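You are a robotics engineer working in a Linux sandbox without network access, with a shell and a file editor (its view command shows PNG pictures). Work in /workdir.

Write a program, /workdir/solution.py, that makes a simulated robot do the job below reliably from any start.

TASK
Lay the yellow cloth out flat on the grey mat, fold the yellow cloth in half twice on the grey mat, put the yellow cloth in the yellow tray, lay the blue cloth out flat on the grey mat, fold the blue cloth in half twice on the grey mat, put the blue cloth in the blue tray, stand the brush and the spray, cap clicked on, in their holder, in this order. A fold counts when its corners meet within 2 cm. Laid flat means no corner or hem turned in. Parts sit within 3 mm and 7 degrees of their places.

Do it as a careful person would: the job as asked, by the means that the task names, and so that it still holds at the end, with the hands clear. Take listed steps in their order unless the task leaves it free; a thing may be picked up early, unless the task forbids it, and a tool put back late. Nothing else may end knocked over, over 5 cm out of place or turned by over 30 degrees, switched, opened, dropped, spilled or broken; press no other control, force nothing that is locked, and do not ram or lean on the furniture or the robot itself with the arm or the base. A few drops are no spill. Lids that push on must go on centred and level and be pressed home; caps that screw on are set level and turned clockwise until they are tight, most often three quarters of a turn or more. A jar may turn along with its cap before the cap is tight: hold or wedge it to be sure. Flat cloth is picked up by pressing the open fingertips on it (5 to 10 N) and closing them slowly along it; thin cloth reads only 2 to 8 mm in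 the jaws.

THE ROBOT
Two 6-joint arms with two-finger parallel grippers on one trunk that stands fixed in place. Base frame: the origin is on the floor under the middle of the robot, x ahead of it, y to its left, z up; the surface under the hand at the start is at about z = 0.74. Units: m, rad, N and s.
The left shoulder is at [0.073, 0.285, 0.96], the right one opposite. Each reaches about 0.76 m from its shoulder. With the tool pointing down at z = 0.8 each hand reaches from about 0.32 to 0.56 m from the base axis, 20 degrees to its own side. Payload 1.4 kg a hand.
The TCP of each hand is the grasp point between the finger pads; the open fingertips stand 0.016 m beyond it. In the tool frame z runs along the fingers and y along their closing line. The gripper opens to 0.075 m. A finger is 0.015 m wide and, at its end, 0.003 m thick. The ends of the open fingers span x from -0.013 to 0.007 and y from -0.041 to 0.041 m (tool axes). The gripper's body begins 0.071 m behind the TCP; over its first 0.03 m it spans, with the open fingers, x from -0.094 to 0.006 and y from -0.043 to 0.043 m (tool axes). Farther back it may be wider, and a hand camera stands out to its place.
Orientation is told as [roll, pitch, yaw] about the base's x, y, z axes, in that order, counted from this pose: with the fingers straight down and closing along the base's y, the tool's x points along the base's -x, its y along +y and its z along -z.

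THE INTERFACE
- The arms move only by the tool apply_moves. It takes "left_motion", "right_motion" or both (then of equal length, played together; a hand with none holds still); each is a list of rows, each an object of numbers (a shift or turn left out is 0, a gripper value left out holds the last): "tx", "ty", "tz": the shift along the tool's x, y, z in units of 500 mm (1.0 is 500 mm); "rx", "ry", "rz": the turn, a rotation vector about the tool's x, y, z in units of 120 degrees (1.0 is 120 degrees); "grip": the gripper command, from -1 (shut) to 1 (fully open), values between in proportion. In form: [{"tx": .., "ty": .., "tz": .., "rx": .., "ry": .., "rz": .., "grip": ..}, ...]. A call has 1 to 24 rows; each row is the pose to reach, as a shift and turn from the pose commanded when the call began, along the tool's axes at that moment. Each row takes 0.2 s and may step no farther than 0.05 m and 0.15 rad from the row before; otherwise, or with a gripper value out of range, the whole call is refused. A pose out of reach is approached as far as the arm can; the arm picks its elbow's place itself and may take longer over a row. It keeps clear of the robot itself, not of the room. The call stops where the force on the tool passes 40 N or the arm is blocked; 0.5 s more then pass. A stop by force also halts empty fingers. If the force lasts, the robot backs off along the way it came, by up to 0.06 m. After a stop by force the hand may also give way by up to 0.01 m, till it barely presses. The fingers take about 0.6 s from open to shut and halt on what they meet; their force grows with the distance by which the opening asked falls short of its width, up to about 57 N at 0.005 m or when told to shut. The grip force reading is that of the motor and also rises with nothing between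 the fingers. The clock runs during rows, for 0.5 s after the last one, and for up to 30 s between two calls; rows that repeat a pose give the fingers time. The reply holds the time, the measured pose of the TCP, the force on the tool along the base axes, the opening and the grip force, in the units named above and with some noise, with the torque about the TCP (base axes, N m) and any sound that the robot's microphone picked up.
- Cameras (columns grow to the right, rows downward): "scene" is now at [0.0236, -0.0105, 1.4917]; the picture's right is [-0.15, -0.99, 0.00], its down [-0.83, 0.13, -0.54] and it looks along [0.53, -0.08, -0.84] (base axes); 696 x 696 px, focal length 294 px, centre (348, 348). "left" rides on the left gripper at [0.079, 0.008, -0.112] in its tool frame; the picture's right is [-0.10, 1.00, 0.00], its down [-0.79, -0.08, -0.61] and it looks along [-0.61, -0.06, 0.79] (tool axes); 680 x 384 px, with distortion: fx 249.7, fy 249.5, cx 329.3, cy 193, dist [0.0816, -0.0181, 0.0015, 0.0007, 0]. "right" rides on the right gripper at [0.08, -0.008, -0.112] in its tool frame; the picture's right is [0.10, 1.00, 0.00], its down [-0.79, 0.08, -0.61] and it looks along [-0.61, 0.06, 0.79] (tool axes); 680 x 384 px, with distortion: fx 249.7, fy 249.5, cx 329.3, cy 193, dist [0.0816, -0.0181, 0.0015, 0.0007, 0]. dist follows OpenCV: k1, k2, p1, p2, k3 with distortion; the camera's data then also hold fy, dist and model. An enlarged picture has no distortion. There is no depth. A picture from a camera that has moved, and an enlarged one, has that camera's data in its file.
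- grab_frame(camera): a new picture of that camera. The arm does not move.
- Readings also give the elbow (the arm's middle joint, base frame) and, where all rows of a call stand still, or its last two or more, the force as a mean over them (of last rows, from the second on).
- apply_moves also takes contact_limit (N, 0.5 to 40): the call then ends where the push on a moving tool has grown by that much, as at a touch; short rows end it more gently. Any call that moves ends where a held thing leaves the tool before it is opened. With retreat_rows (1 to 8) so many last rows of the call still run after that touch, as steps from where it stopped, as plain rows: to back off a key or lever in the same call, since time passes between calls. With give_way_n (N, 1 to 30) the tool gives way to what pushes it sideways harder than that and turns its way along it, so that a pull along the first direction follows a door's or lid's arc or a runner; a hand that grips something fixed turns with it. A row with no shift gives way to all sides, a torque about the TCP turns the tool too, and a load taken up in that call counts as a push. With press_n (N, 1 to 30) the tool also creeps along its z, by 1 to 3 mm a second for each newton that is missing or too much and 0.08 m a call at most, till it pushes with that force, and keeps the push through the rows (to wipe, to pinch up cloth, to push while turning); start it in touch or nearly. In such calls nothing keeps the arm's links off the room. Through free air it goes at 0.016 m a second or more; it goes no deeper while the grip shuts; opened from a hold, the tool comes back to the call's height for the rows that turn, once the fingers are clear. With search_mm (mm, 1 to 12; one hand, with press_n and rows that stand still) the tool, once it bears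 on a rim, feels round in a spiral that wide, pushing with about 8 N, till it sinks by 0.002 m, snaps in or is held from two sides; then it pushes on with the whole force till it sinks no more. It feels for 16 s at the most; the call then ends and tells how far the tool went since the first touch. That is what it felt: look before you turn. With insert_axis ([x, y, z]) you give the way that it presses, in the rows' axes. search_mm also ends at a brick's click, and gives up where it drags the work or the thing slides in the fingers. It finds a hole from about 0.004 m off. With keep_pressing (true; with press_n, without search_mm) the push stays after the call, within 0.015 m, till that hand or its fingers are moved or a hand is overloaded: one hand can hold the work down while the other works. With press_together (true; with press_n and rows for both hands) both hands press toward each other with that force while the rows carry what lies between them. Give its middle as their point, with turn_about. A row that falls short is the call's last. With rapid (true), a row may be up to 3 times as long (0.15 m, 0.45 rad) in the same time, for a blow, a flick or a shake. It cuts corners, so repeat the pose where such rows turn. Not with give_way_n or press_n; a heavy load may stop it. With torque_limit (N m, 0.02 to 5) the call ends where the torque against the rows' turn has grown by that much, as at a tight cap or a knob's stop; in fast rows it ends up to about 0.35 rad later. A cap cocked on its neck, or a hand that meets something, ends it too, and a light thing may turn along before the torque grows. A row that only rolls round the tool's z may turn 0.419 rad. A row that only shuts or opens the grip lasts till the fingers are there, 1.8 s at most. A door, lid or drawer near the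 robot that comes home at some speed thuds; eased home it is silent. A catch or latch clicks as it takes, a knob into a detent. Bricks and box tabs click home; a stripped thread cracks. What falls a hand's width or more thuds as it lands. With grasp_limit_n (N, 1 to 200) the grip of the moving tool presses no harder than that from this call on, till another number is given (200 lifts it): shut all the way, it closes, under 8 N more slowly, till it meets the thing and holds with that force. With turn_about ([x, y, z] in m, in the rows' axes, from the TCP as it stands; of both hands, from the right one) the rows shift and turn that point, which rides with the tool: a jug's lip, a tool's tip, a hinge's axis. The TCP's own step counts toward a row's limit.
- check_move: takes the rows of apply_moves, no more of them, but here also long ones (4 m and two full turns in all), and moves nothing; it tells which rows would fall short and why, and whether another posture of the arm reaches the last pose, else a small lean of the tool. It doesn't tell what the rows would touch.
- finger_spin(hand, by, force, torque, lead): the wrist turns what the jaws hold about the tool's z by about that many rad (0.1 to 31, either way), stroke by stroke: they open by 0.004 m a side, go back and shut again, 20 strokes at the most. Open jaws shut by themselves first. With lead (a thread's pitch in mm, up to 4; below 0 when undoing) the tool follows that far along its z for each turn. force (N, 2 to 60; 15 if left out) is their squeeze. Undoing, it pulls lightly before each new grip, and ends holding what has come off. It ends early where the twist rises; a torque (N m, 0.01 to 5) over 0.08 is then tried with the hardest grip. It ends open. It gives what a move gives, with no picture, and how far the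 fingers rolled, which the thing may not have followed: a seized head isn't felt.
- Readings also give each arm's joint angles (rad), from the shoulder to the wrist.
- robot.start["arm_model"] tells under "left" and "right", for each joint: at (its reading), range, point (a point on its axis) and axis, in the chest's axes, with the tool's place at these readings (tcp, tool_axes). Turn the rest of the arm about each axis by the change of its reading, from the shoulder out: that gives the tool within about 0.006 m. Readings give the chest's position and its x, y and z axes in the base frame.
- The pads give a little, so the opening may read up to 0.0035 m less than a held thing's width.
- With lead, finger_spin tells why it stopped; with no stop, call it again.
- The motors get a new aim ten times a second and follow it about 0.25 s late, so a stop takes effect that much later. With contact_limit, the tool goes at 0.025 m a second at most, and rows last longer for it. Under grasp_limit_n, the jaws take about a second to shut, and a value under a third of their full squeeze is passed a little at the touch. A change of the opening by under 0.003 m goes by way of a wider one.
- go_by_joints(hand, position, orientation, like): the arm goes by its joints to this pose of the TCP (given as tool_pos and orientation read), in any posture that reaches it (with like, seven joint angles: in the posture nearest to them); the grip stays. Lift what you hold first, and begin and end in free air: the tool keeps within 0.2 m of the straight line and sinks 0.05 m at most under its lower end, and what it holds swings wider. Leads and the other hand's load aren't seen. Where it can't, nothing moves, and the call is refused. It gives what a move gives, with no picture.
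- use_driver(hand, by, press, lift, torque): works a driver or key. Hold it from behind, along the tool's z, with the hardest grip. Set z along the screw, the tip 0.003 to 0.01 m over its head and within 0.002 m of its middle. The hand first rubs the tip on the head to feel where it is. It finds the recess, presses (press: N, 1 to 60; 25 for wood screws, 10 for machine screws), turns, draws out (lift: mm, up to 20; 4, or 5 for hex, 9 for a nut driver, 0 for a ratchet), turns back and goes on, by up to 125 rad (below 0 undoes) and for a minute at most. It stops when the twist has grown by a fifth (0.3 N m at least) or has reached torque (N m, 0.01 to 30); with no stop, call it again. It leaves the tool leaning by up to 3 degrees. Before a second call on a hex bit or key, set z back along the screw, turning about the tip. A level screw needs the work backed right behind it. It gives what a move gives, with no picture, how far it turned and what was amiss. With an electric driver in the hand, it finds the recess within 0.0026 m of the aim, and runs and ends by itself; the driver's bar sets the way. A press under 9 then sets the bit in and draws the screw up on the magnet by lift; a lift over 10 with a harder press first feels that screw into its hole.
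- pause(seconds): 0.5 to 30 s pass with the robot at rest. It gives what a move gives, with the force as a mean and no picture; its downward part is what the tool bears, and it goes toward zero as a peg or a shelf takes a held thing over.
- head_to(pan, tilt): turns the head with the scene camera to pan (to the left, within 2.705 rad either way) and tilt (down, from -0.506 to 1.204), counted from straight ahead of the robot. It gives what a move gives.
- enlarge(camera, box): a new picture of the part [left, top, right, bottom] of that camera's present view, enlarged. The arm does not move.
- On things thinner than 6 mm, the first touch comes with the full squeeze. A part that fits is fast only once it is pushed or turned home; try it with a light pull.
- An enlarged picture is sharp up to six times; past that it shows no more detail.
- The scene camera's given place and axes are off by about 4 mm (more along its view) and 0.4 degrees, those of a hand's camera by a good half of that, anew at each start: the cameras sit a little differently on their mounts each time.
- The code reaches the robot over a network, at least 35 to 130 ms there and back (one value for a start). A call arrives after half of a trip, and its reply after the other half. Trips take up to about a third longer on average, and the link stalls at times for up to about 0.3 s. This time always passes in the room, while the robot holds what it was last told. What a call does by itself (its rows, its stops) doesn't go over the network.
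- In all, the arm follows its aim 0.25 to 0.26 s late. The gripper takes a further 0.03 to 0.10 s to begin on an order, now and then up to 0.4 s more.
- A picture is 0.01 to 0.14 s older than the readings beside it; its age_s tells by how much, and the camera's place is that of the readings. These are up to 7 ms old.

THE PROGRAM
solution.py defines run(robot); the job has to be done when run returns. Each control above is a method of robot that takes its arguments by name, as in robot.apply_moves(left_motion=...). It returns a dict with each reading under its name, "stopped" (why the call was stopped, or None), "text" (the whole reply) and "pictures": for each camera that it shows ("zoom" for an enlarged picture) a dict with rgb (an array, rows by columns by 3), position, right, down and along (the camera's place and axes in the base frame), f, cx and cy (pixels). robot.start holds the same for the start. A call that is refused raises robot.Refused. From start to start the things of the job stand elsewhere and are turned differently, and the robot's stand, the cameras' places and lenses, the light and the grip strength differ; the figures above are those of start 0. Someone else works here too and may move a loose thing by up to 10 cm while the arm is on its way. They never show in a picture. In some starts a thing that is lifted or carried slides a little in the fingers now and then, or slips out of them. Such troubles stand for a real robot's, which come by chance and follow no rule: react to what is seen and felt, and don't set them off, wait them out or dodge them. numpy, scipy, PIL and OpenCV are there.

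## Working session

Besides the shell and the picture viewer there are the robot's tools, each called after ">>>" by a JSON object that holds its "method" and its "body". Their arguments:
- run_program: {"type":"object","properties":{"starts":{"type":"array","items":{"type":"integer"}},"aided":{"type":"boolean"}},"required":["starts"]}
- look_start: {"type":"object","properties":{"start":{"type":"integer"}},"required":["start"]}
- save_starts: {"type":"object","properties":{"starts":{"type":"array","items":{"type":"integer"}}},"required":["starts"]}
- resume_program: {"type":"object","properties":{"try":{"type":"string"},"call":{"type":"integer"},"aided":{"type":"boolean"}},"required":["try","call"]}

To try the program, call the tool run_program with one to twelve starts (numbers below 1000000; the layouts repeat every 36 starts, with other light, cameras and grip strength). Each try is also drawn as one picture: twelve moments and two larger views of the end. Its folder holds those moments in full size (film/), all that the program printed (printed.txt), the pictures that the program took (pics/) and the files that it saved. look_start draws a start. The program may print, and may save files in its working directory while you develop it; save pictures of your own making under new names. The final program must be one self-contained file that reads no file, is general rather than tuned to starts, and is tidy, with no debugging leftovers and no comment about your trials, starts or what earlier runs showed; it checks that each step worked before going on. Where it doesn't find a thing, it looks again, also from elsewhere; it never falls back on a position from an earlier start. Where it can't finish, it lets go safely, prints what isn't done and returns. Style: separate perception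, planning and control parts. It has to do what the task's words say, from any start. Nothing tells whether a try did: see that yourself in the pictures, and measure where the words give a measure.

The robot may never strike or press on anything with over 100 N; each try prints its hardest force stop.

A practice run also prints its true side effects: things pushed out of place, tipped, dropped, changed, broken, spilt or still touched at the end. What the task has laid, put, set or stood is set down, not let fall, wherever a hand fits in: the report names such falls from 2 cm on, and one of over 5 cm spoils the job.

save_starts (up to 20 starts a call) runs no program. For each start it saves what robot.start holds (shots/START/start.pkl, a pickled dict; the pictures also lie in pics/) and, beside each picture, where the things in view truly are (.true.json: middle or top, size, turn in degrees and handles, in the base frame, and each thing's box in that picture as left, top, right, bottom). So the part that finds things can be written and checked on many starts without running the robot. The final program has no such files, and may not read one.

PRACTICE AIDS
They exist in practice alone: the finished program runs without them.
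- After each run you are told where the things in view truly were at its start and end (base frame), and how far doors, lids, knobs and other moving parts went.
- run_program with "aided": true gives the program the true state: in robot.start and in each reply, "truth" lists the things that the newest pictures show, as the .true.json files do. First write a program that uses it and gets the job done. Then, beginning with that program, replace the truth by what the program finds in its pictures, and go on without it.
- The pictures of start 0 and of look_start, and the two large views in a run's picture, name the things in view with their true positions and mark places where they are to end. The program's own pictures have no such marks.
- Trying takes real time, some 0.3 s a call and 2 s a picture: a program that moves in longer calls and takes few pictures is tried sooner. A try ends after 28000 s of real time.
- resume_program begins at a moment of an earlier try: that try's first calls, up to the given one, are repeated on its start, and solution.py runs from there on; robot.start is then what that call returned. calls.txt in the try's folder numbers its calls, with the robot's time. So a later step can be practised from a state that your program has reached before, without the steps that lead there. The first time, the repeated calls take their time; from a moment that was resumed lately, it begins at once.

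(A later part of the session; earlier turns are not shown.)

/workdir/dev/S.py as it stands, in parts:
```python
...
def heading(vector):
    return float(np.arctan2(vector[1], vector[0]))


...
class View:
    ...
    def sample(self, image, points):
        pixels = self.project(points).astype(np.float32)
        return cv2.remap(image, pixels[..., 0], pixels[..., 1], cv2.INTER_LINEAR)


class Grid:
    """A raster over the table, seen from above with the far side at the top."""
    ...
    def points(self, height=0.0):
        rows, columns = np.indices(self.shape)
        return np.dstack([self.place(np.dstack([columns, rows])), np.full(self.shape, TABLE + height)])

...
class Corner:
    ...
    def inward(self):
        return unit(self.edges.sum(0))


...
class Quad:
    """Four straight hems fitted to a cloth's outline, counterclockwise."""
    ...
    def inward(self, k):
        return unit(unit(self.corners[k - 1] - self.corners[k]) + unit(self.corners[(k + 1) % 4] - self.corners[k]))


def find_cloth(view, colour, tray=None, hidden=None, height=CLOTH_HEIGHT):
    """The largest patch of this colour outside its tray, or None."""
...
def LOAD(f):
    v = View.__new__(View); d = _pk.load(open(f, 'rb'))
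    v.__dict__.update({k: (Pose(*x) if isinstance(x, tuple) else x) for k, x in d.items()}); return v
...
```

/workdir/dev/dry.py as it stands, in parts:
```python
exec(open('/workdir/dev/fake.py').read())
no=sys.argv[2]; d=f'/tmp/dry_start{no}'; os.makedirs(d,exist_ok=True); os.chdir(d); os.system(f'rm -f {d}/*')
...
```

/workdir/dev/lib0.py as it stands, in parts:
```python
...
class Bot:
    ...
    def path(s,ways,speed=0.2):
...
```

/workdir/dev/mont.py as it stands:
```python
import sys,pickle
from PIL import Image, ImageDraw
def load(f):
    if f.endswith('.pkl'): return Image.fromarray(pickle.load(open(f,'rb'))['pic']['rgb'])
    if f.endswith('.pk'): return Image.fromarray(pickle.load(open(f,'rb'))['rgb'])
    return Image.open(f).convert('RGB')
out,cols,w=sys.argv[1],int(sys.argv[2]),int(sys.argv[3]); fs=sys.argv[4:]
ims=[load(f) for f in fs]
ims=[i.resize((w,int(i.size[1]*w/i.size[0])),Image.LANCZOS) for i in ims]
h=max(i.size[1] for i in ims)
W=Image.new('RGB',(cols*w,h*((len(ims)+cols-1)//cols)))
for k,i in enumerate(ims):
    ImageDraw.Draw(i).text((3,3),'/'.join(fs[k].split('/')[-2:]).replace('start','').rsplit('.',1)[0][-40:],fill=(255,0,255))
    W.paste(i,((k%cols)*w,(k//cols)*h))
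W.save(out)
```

View /tmp/m.png

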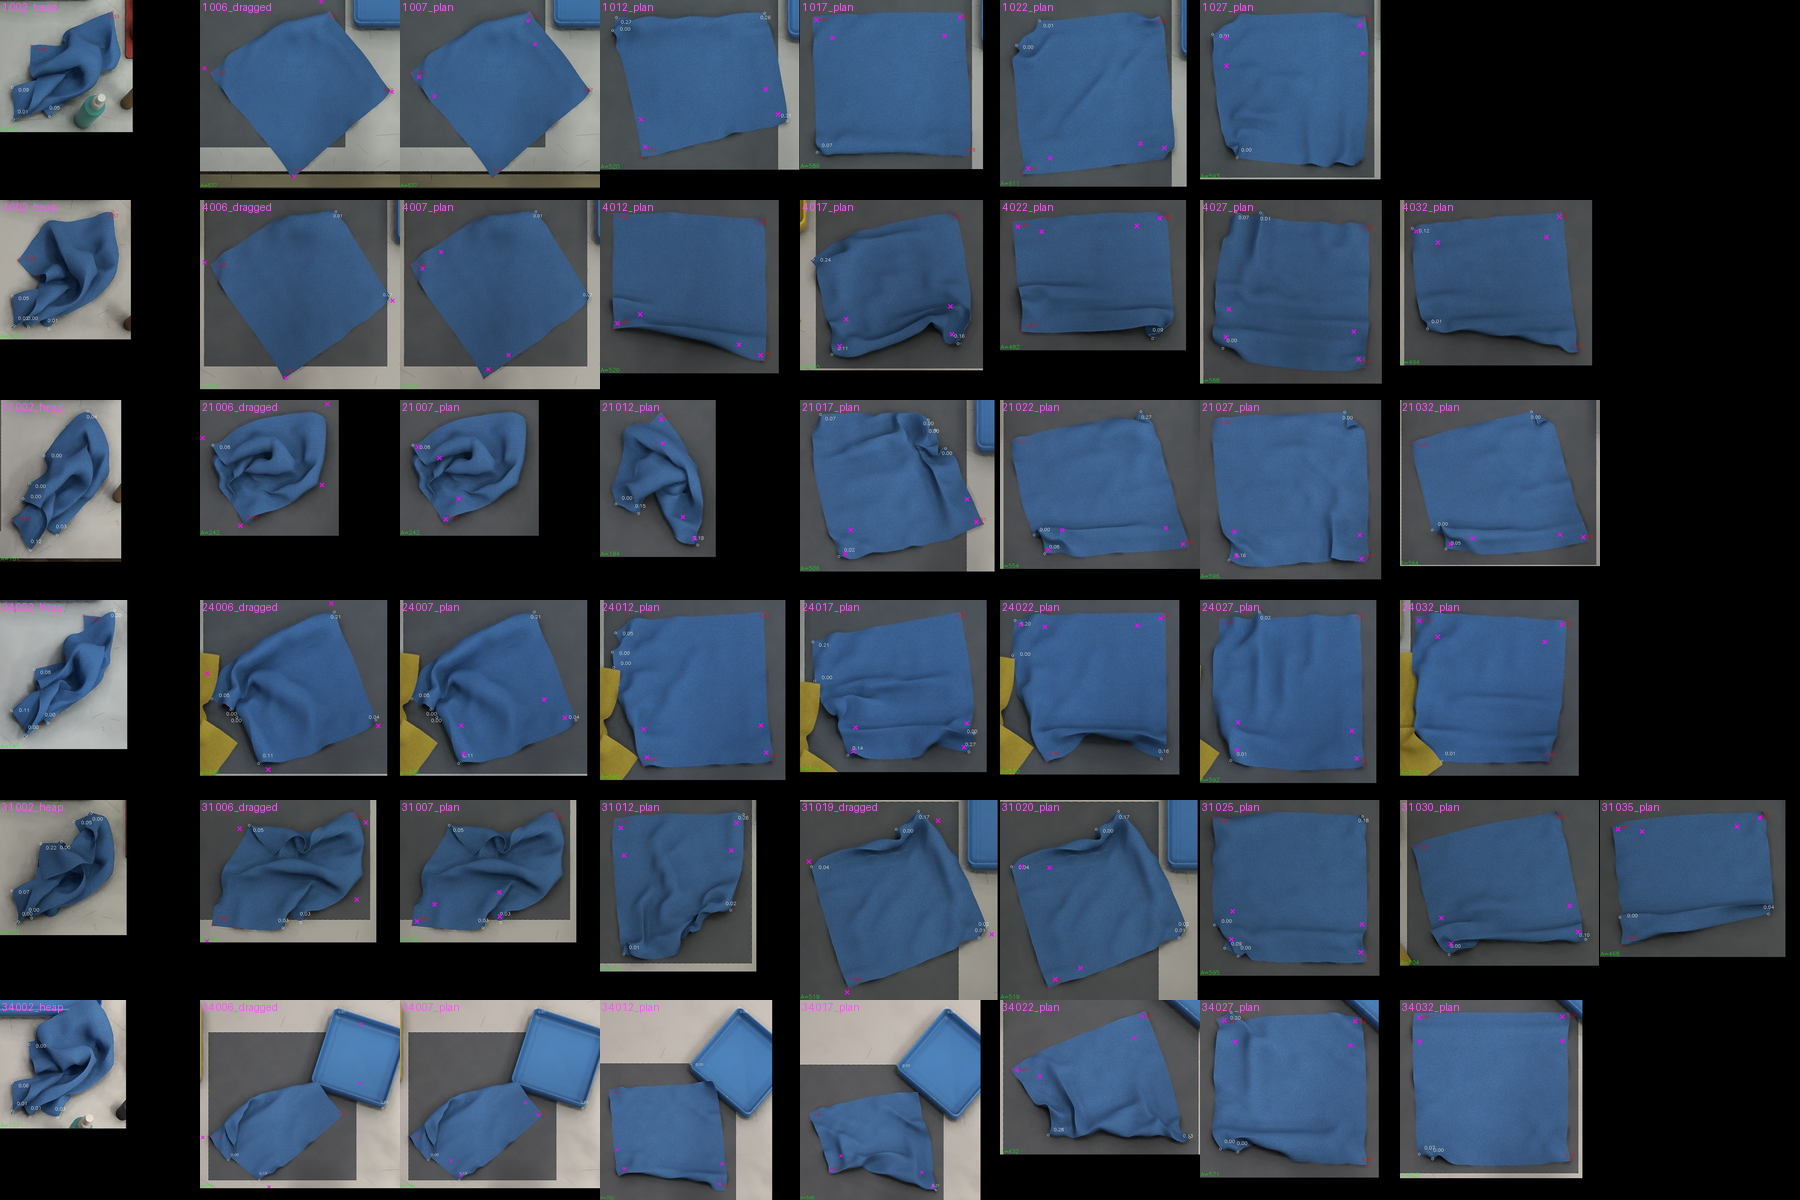

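```bash
cd /workdir; cat > dev/corners.py <<'E'
"""corners.py out colour files.pk... : 4 corner close-ups per picture."""
import sys; sys.path.insert(0,'/workdir/dev')
from S import *
rows=[]
for f in sys.argv[3:]:
    v=LOAD(f); cl=find_cloth(v,sys.argv[2]); q=Quad(cl); ims=[]
    for k in np.argsort([heading(p-q.middle) for p in q.corners])[::-1]:
        g=Grid(q.corners[k]+0.025*q.inward(k),0.04,0.0004); im=v.sample(v.rgb,g.points(0.002)).astype(np.float32)
        ref=np.median(im[v.sample(cl.mask,g.points(0.002))>0].max(-1)); im=np.clip((im/ref)**1.6*190,0,255).astype(np.uint8)
        cv2.putText(im,f"{f.split('start')[1][:7]} {q.corner_gaps[k]*1e3:.0f}",(2,12),0,0.45,(255,0,255),1); ims.append(im)
    rows.append(np.hstack(ims))
if len(rows)%2: rows.append(rows[0]*0)
cv2.imwrite(sys.argv[1],np.vstack([np.hstack(rows[k:k+2]) for k in range(0,len(rows),2)])[...,::-1])
E
python3 dev/corners.py /tmp/m.png yellow runs/018_start0/d*{dragged,laid}.pk runs/018_start11/d*dragged.pk $(ls runs/018_start11/d*laid.pk | sed -n '1p;4,6p') runs/018_start14/d*dragged.pk runs/018_start9/d*dragged.pk runs/018_start3/d*dragged.pk; grep -A6 "^carry drag" runs/018_start34/log.txt | cut -c1-200
```

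```text
carry drag 0 5 {'right': ([0.42, -0.187], -20, 0.1)}
 landed r [ 0.418 -0.188] z=1.3 tilt=-0.5 w=40.1 g=0 F=[-2. -2.  8.] t=45.6 #44 miss [[-1.6, -1.4]]
 closed False r [ 0.416 -0.192] z=1.1 tilt=-1.5 w=2.4 g=16 F=[-2. -1.  8.] t=48.0 #45
 carried r [0.415 0.115] z=52.6 tilt=8.0 w=2.4 g=15 F=[ -9. -10.  -1.] t=51.4 #47
 pressed r [0.412 0.164] z=3.9 tilt=0.1 w=2.5 g=16 F=[0. 0. 8.] t=55.8 #52
 spread r [0.41  0.194] z=2.5 tilt=-0.7 w=39.8 g=0 F=[ -3. -11.   9.] t=58.0 #53 [[0.401, 0.195]]
dragged area 584 len [316. 136. 447. 190.] cgap [26.  0.  0. 15.] hgap [47.  0. 53. 21.] [([0.712, -0.067], 0.07), ([0.419, 0.226], 0.32), ([0.319, 0.109], 0.13), ([0.469, -0.083], 0.94)] [#58 t=63.3 
```

View /tmp/m.png

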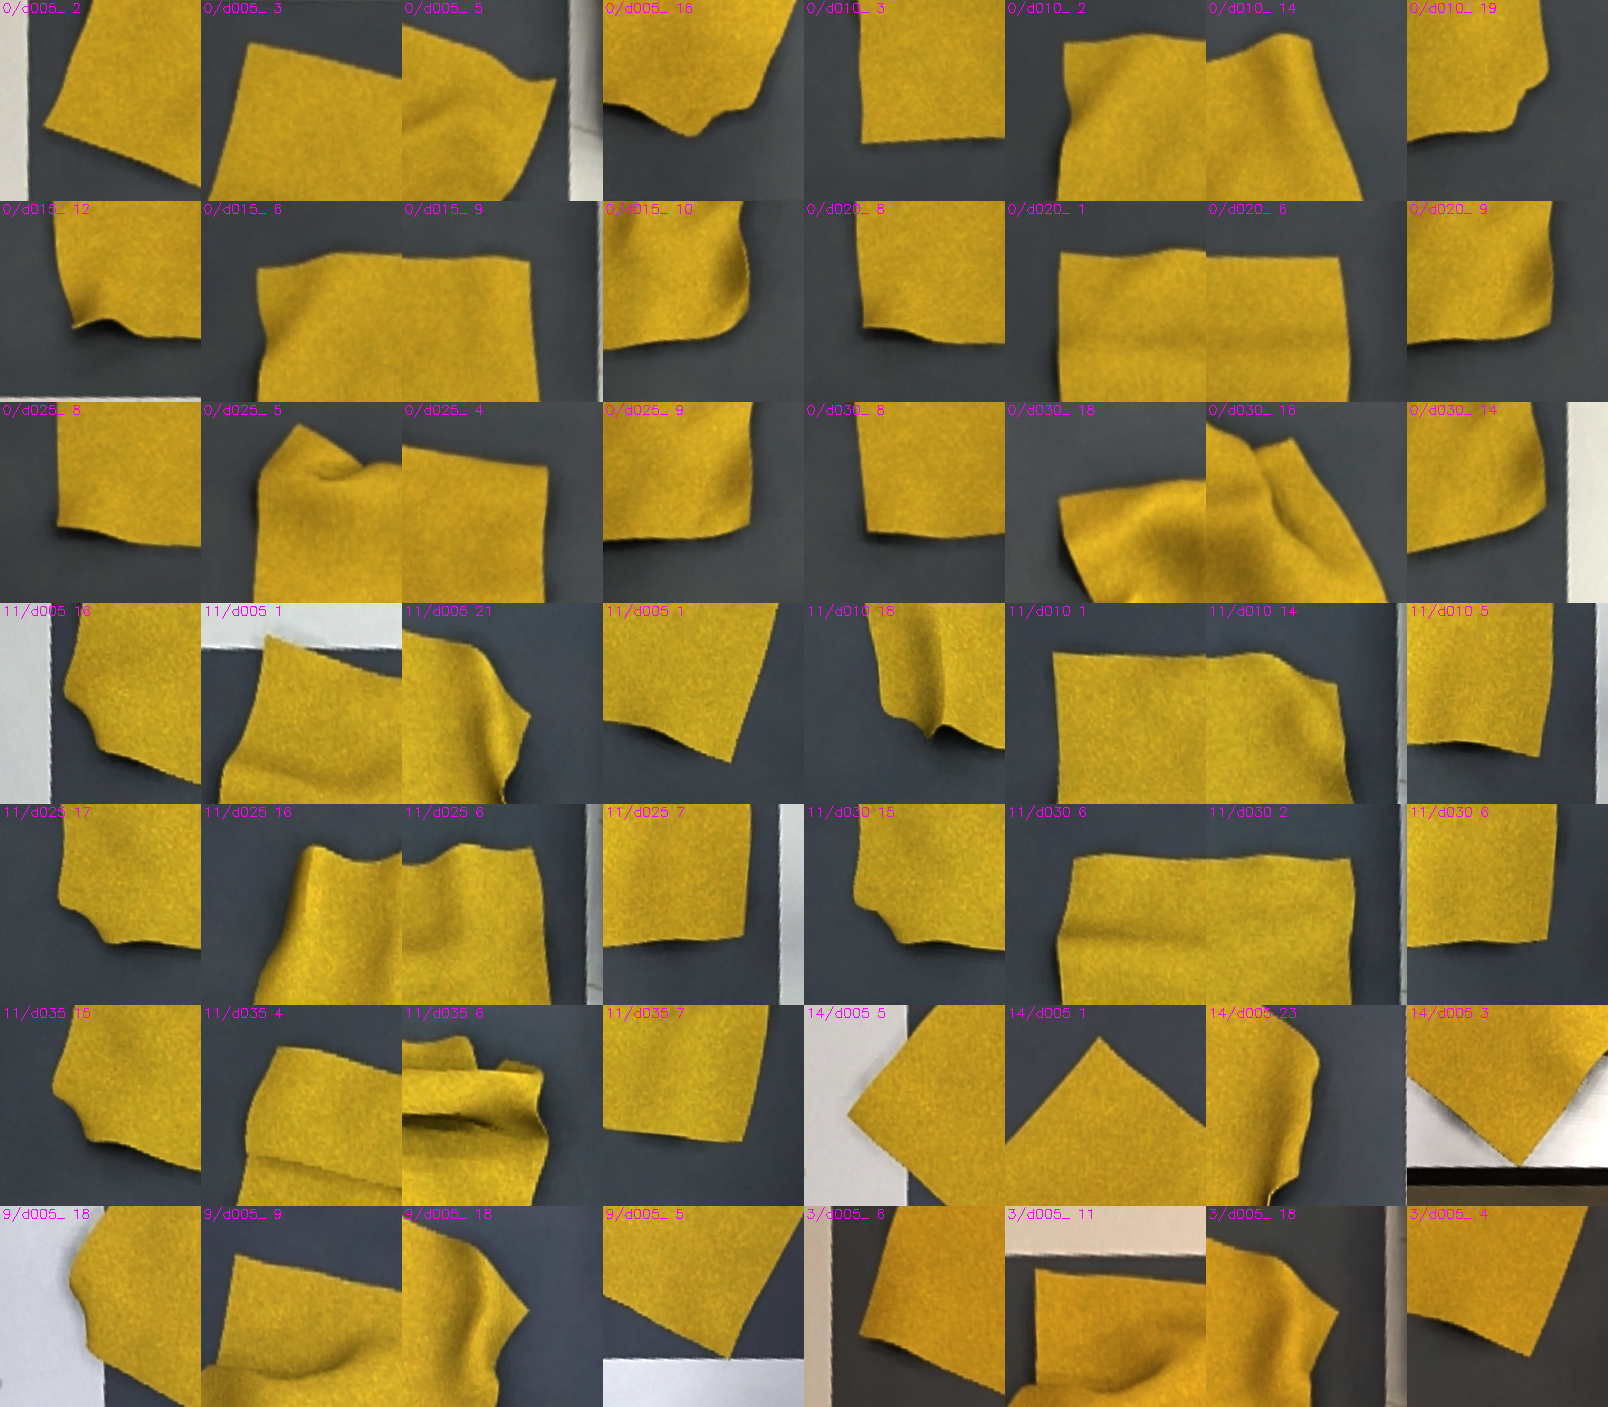

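```bash
cd /workdir; python3 - <<'E'
import cv2,numpy as np,glob
rows=[]
for f in ['017_start14/d012','017_start7/d029','017_start12/d013','017_start2/d018','017_start32/d008']:
    im=cv2.imread(glob.glob(f'runs/{f}*')[0]); rows.append(cv2.resize(np.hstack([im[20:,k*400+50:k*400+350] for k in (0,1,2)]),None,fx=1.7,fy=1.7,interpolation=cv2.INTER_CUBIC))
cv2.imwrite('/tmp/m.png',np.vstack(rows))
E
cat runs/018_start34/film.png > /dev/null; ls runs/018_start34/film | head -3
```

```text
00_0s.png
01_16s.png
02_36s.png
```

View /tmp/m.png

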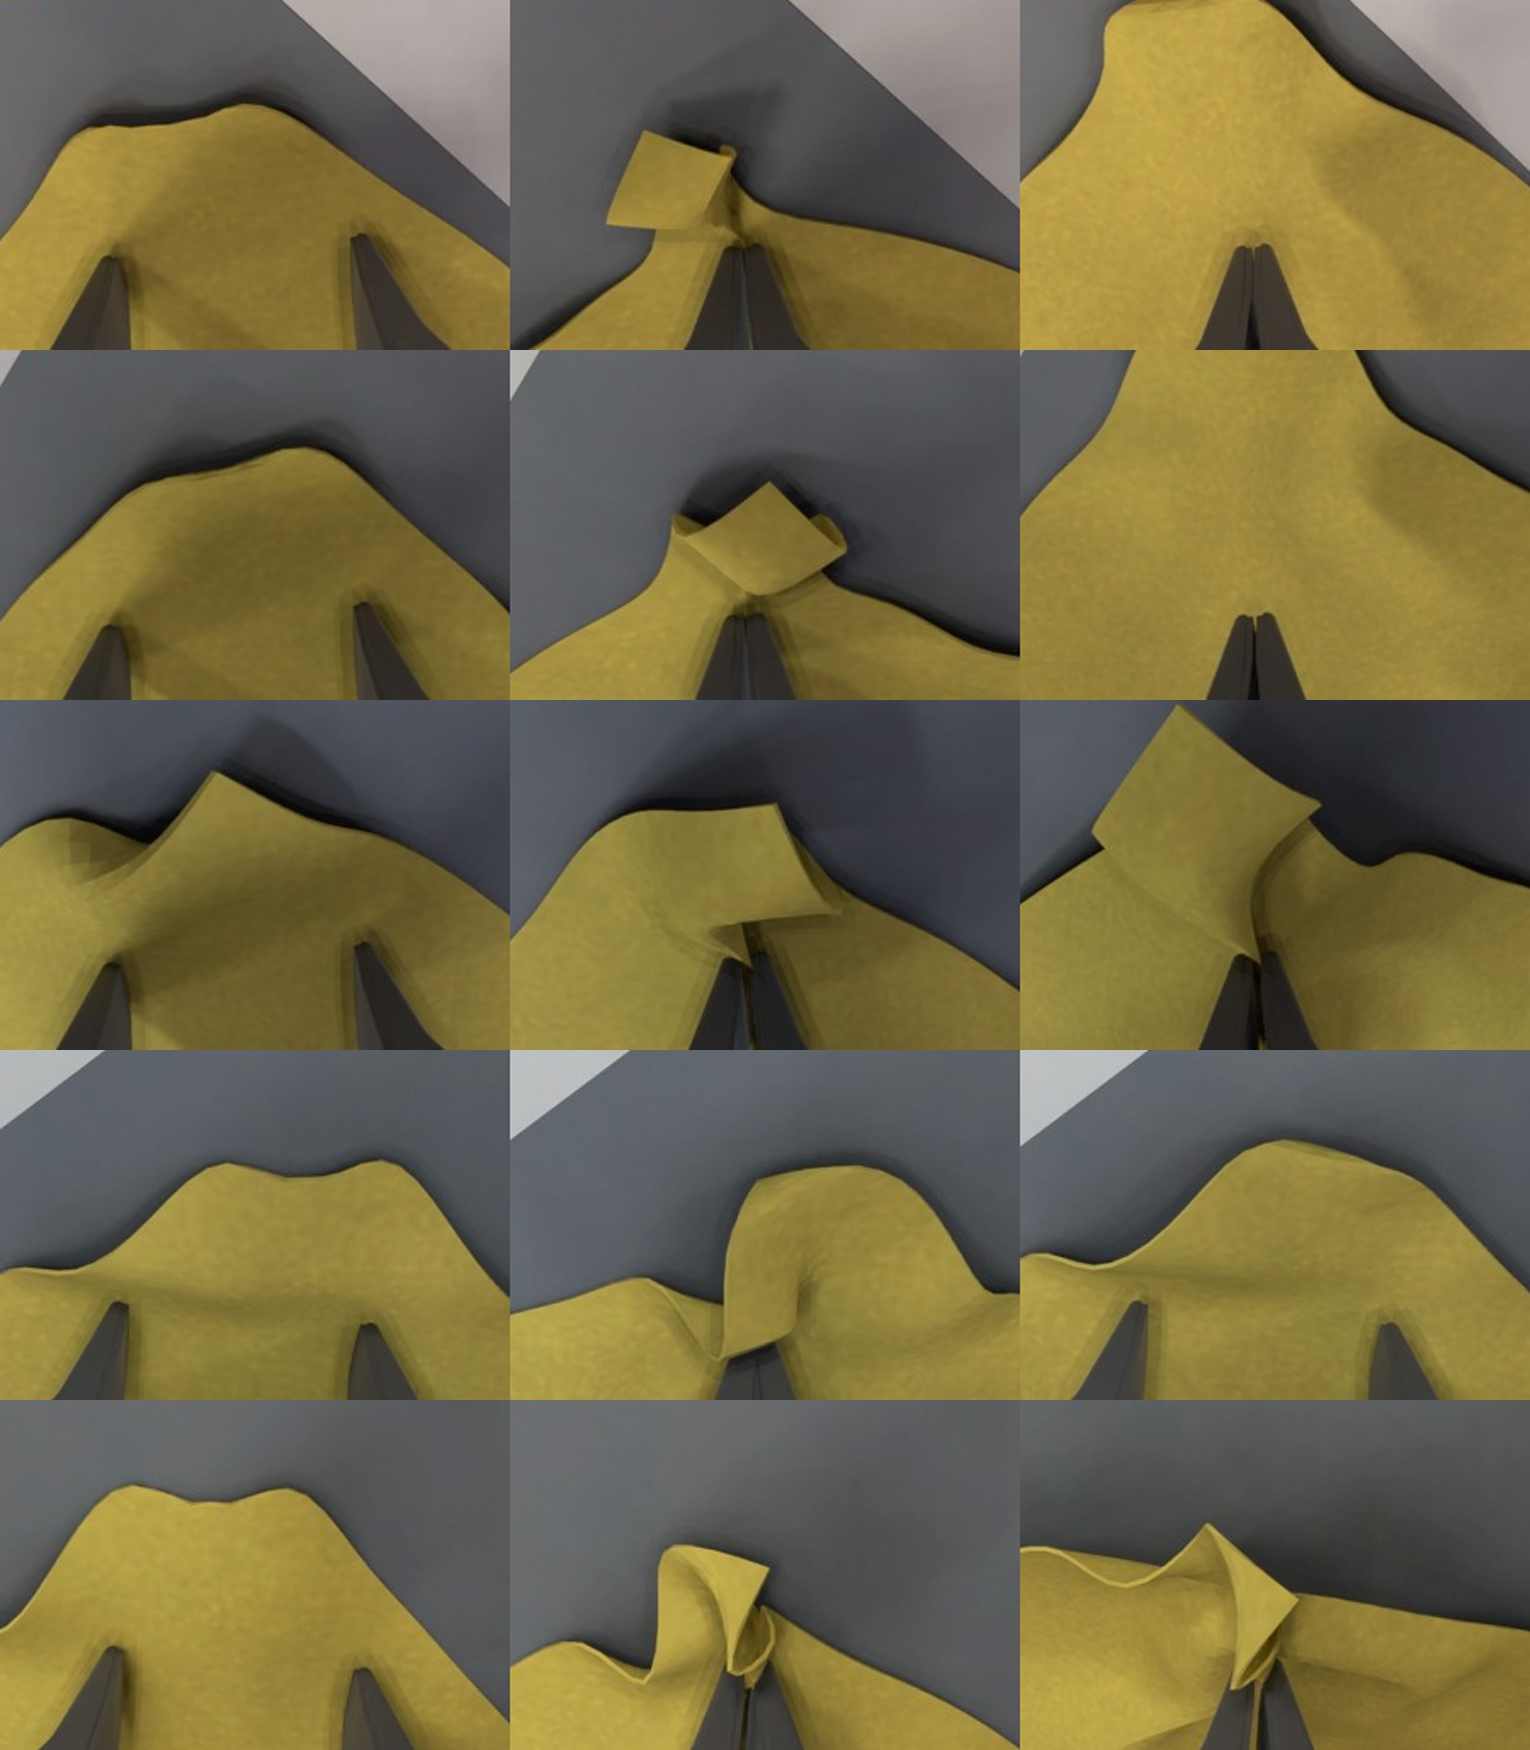

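```bash
cd /workdir; ls runs/018_start{0,11,1}/d*strip_hang[CDE]_l* | sed 's/runs.018_//' | tr '\n' ' '; python3 dev/mont.py /tmp/m.png 2 900 $(ls runs/018_start0/d*strip_hangC*) $(ls runs/018_start11/d*strip_hang[CD]*) $(ls runs/018_start1/d*strip_hang[C]*); grep -A6 -E "^carry hang[CD]" runs/018_start0/log.txt | grep -E "carry|carried|pressed|spread" | cut -c1-230
```

```text
start0/d018_strip_hangC_l.jpg start0/d023_strip_hangC_l.jpg start1/d008_strip_hangC_l.jpg start1/d013_strip_hangC_l.jpg start1/d028_strip_hangD_l.jpg start11/d013_strip_hangC_l.jpg start11/d018_strip_hangC_l.jpg start11/d028_strip_hangC_l.jpg start11/d033_strip_hangD_l.jpg carry hangC 0.0 6 {'left': ([0.493, 0.102], -80, 0.1), 'right': ([0.5, -0.118], 86, 0.1)}
 carried l [0.446 0.113] z=22.4 tilt=0.5 w=2.3 g=6 F=[-5.  2.  1.] | r [ 0.445 -0.113] z=23.8 tilt=-0.3 w=2.2 g=10 F=[-7. -3.  0.] t=175.0 #132
 pressed l [0.472 0.114] z=0.1 tilt=-0.1 w=2.3 g=6 F=[-1. -1.  8.] | r [ 0.472 -0.114] z=0.9 tilt=0.1 w=2.2 g=10 F=[-1.  1. 10.] t=179.3 #138
 spread l [0.504 0.118] z=1.0 tilt=-2.0 w=45.7 g=0 F=[-7.  0.  8.] | r [ 0.502 -0.12 ] z=2.0 tilt=2.6 w=46.0 g=0 F=[-7. -2.  8.] t=181.6 #139 [[0.511, 0.116], [0.511, -0.116]]
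carry hangC 0.0 6 {'left': ([0.509, 0.115], -89, 0.1), 'right': ([0.512, -0.119], 91, 0.1)}
 carried l [0.446 0.116] z=23.2 tilt=0.3 w=2.2 g=10 F=[-8.  3.  0.] | r [ 0.445 -0.117] z=22.2 tilt=-0.3 w=1.9 g=57 F=[-9. -4.  2.] t=205.3 #156
 pressed l [0.472 0.115] z=0.2 tilt=-0.4 w=2.3 g=10 F=[-4.  2.  9.] | r [ 0.474 -0.115] z=0.6 tilt=-0.1 w=1.9 g=57 F=[-4. -1. 13.] t=209.7 #162
 spread l [0.5   0.119] z=1.5 tilt=-3.1 w=45.6 g=0 F=[-5.  2.  8.] | r [ 0.478 -0.116] z=2.8 tilt=7.3 w=45.3 g=0 F=[-4.  2. 14.] t=212.0 #163 [[0.511, 0.116], [0.511, -0.116]]
```

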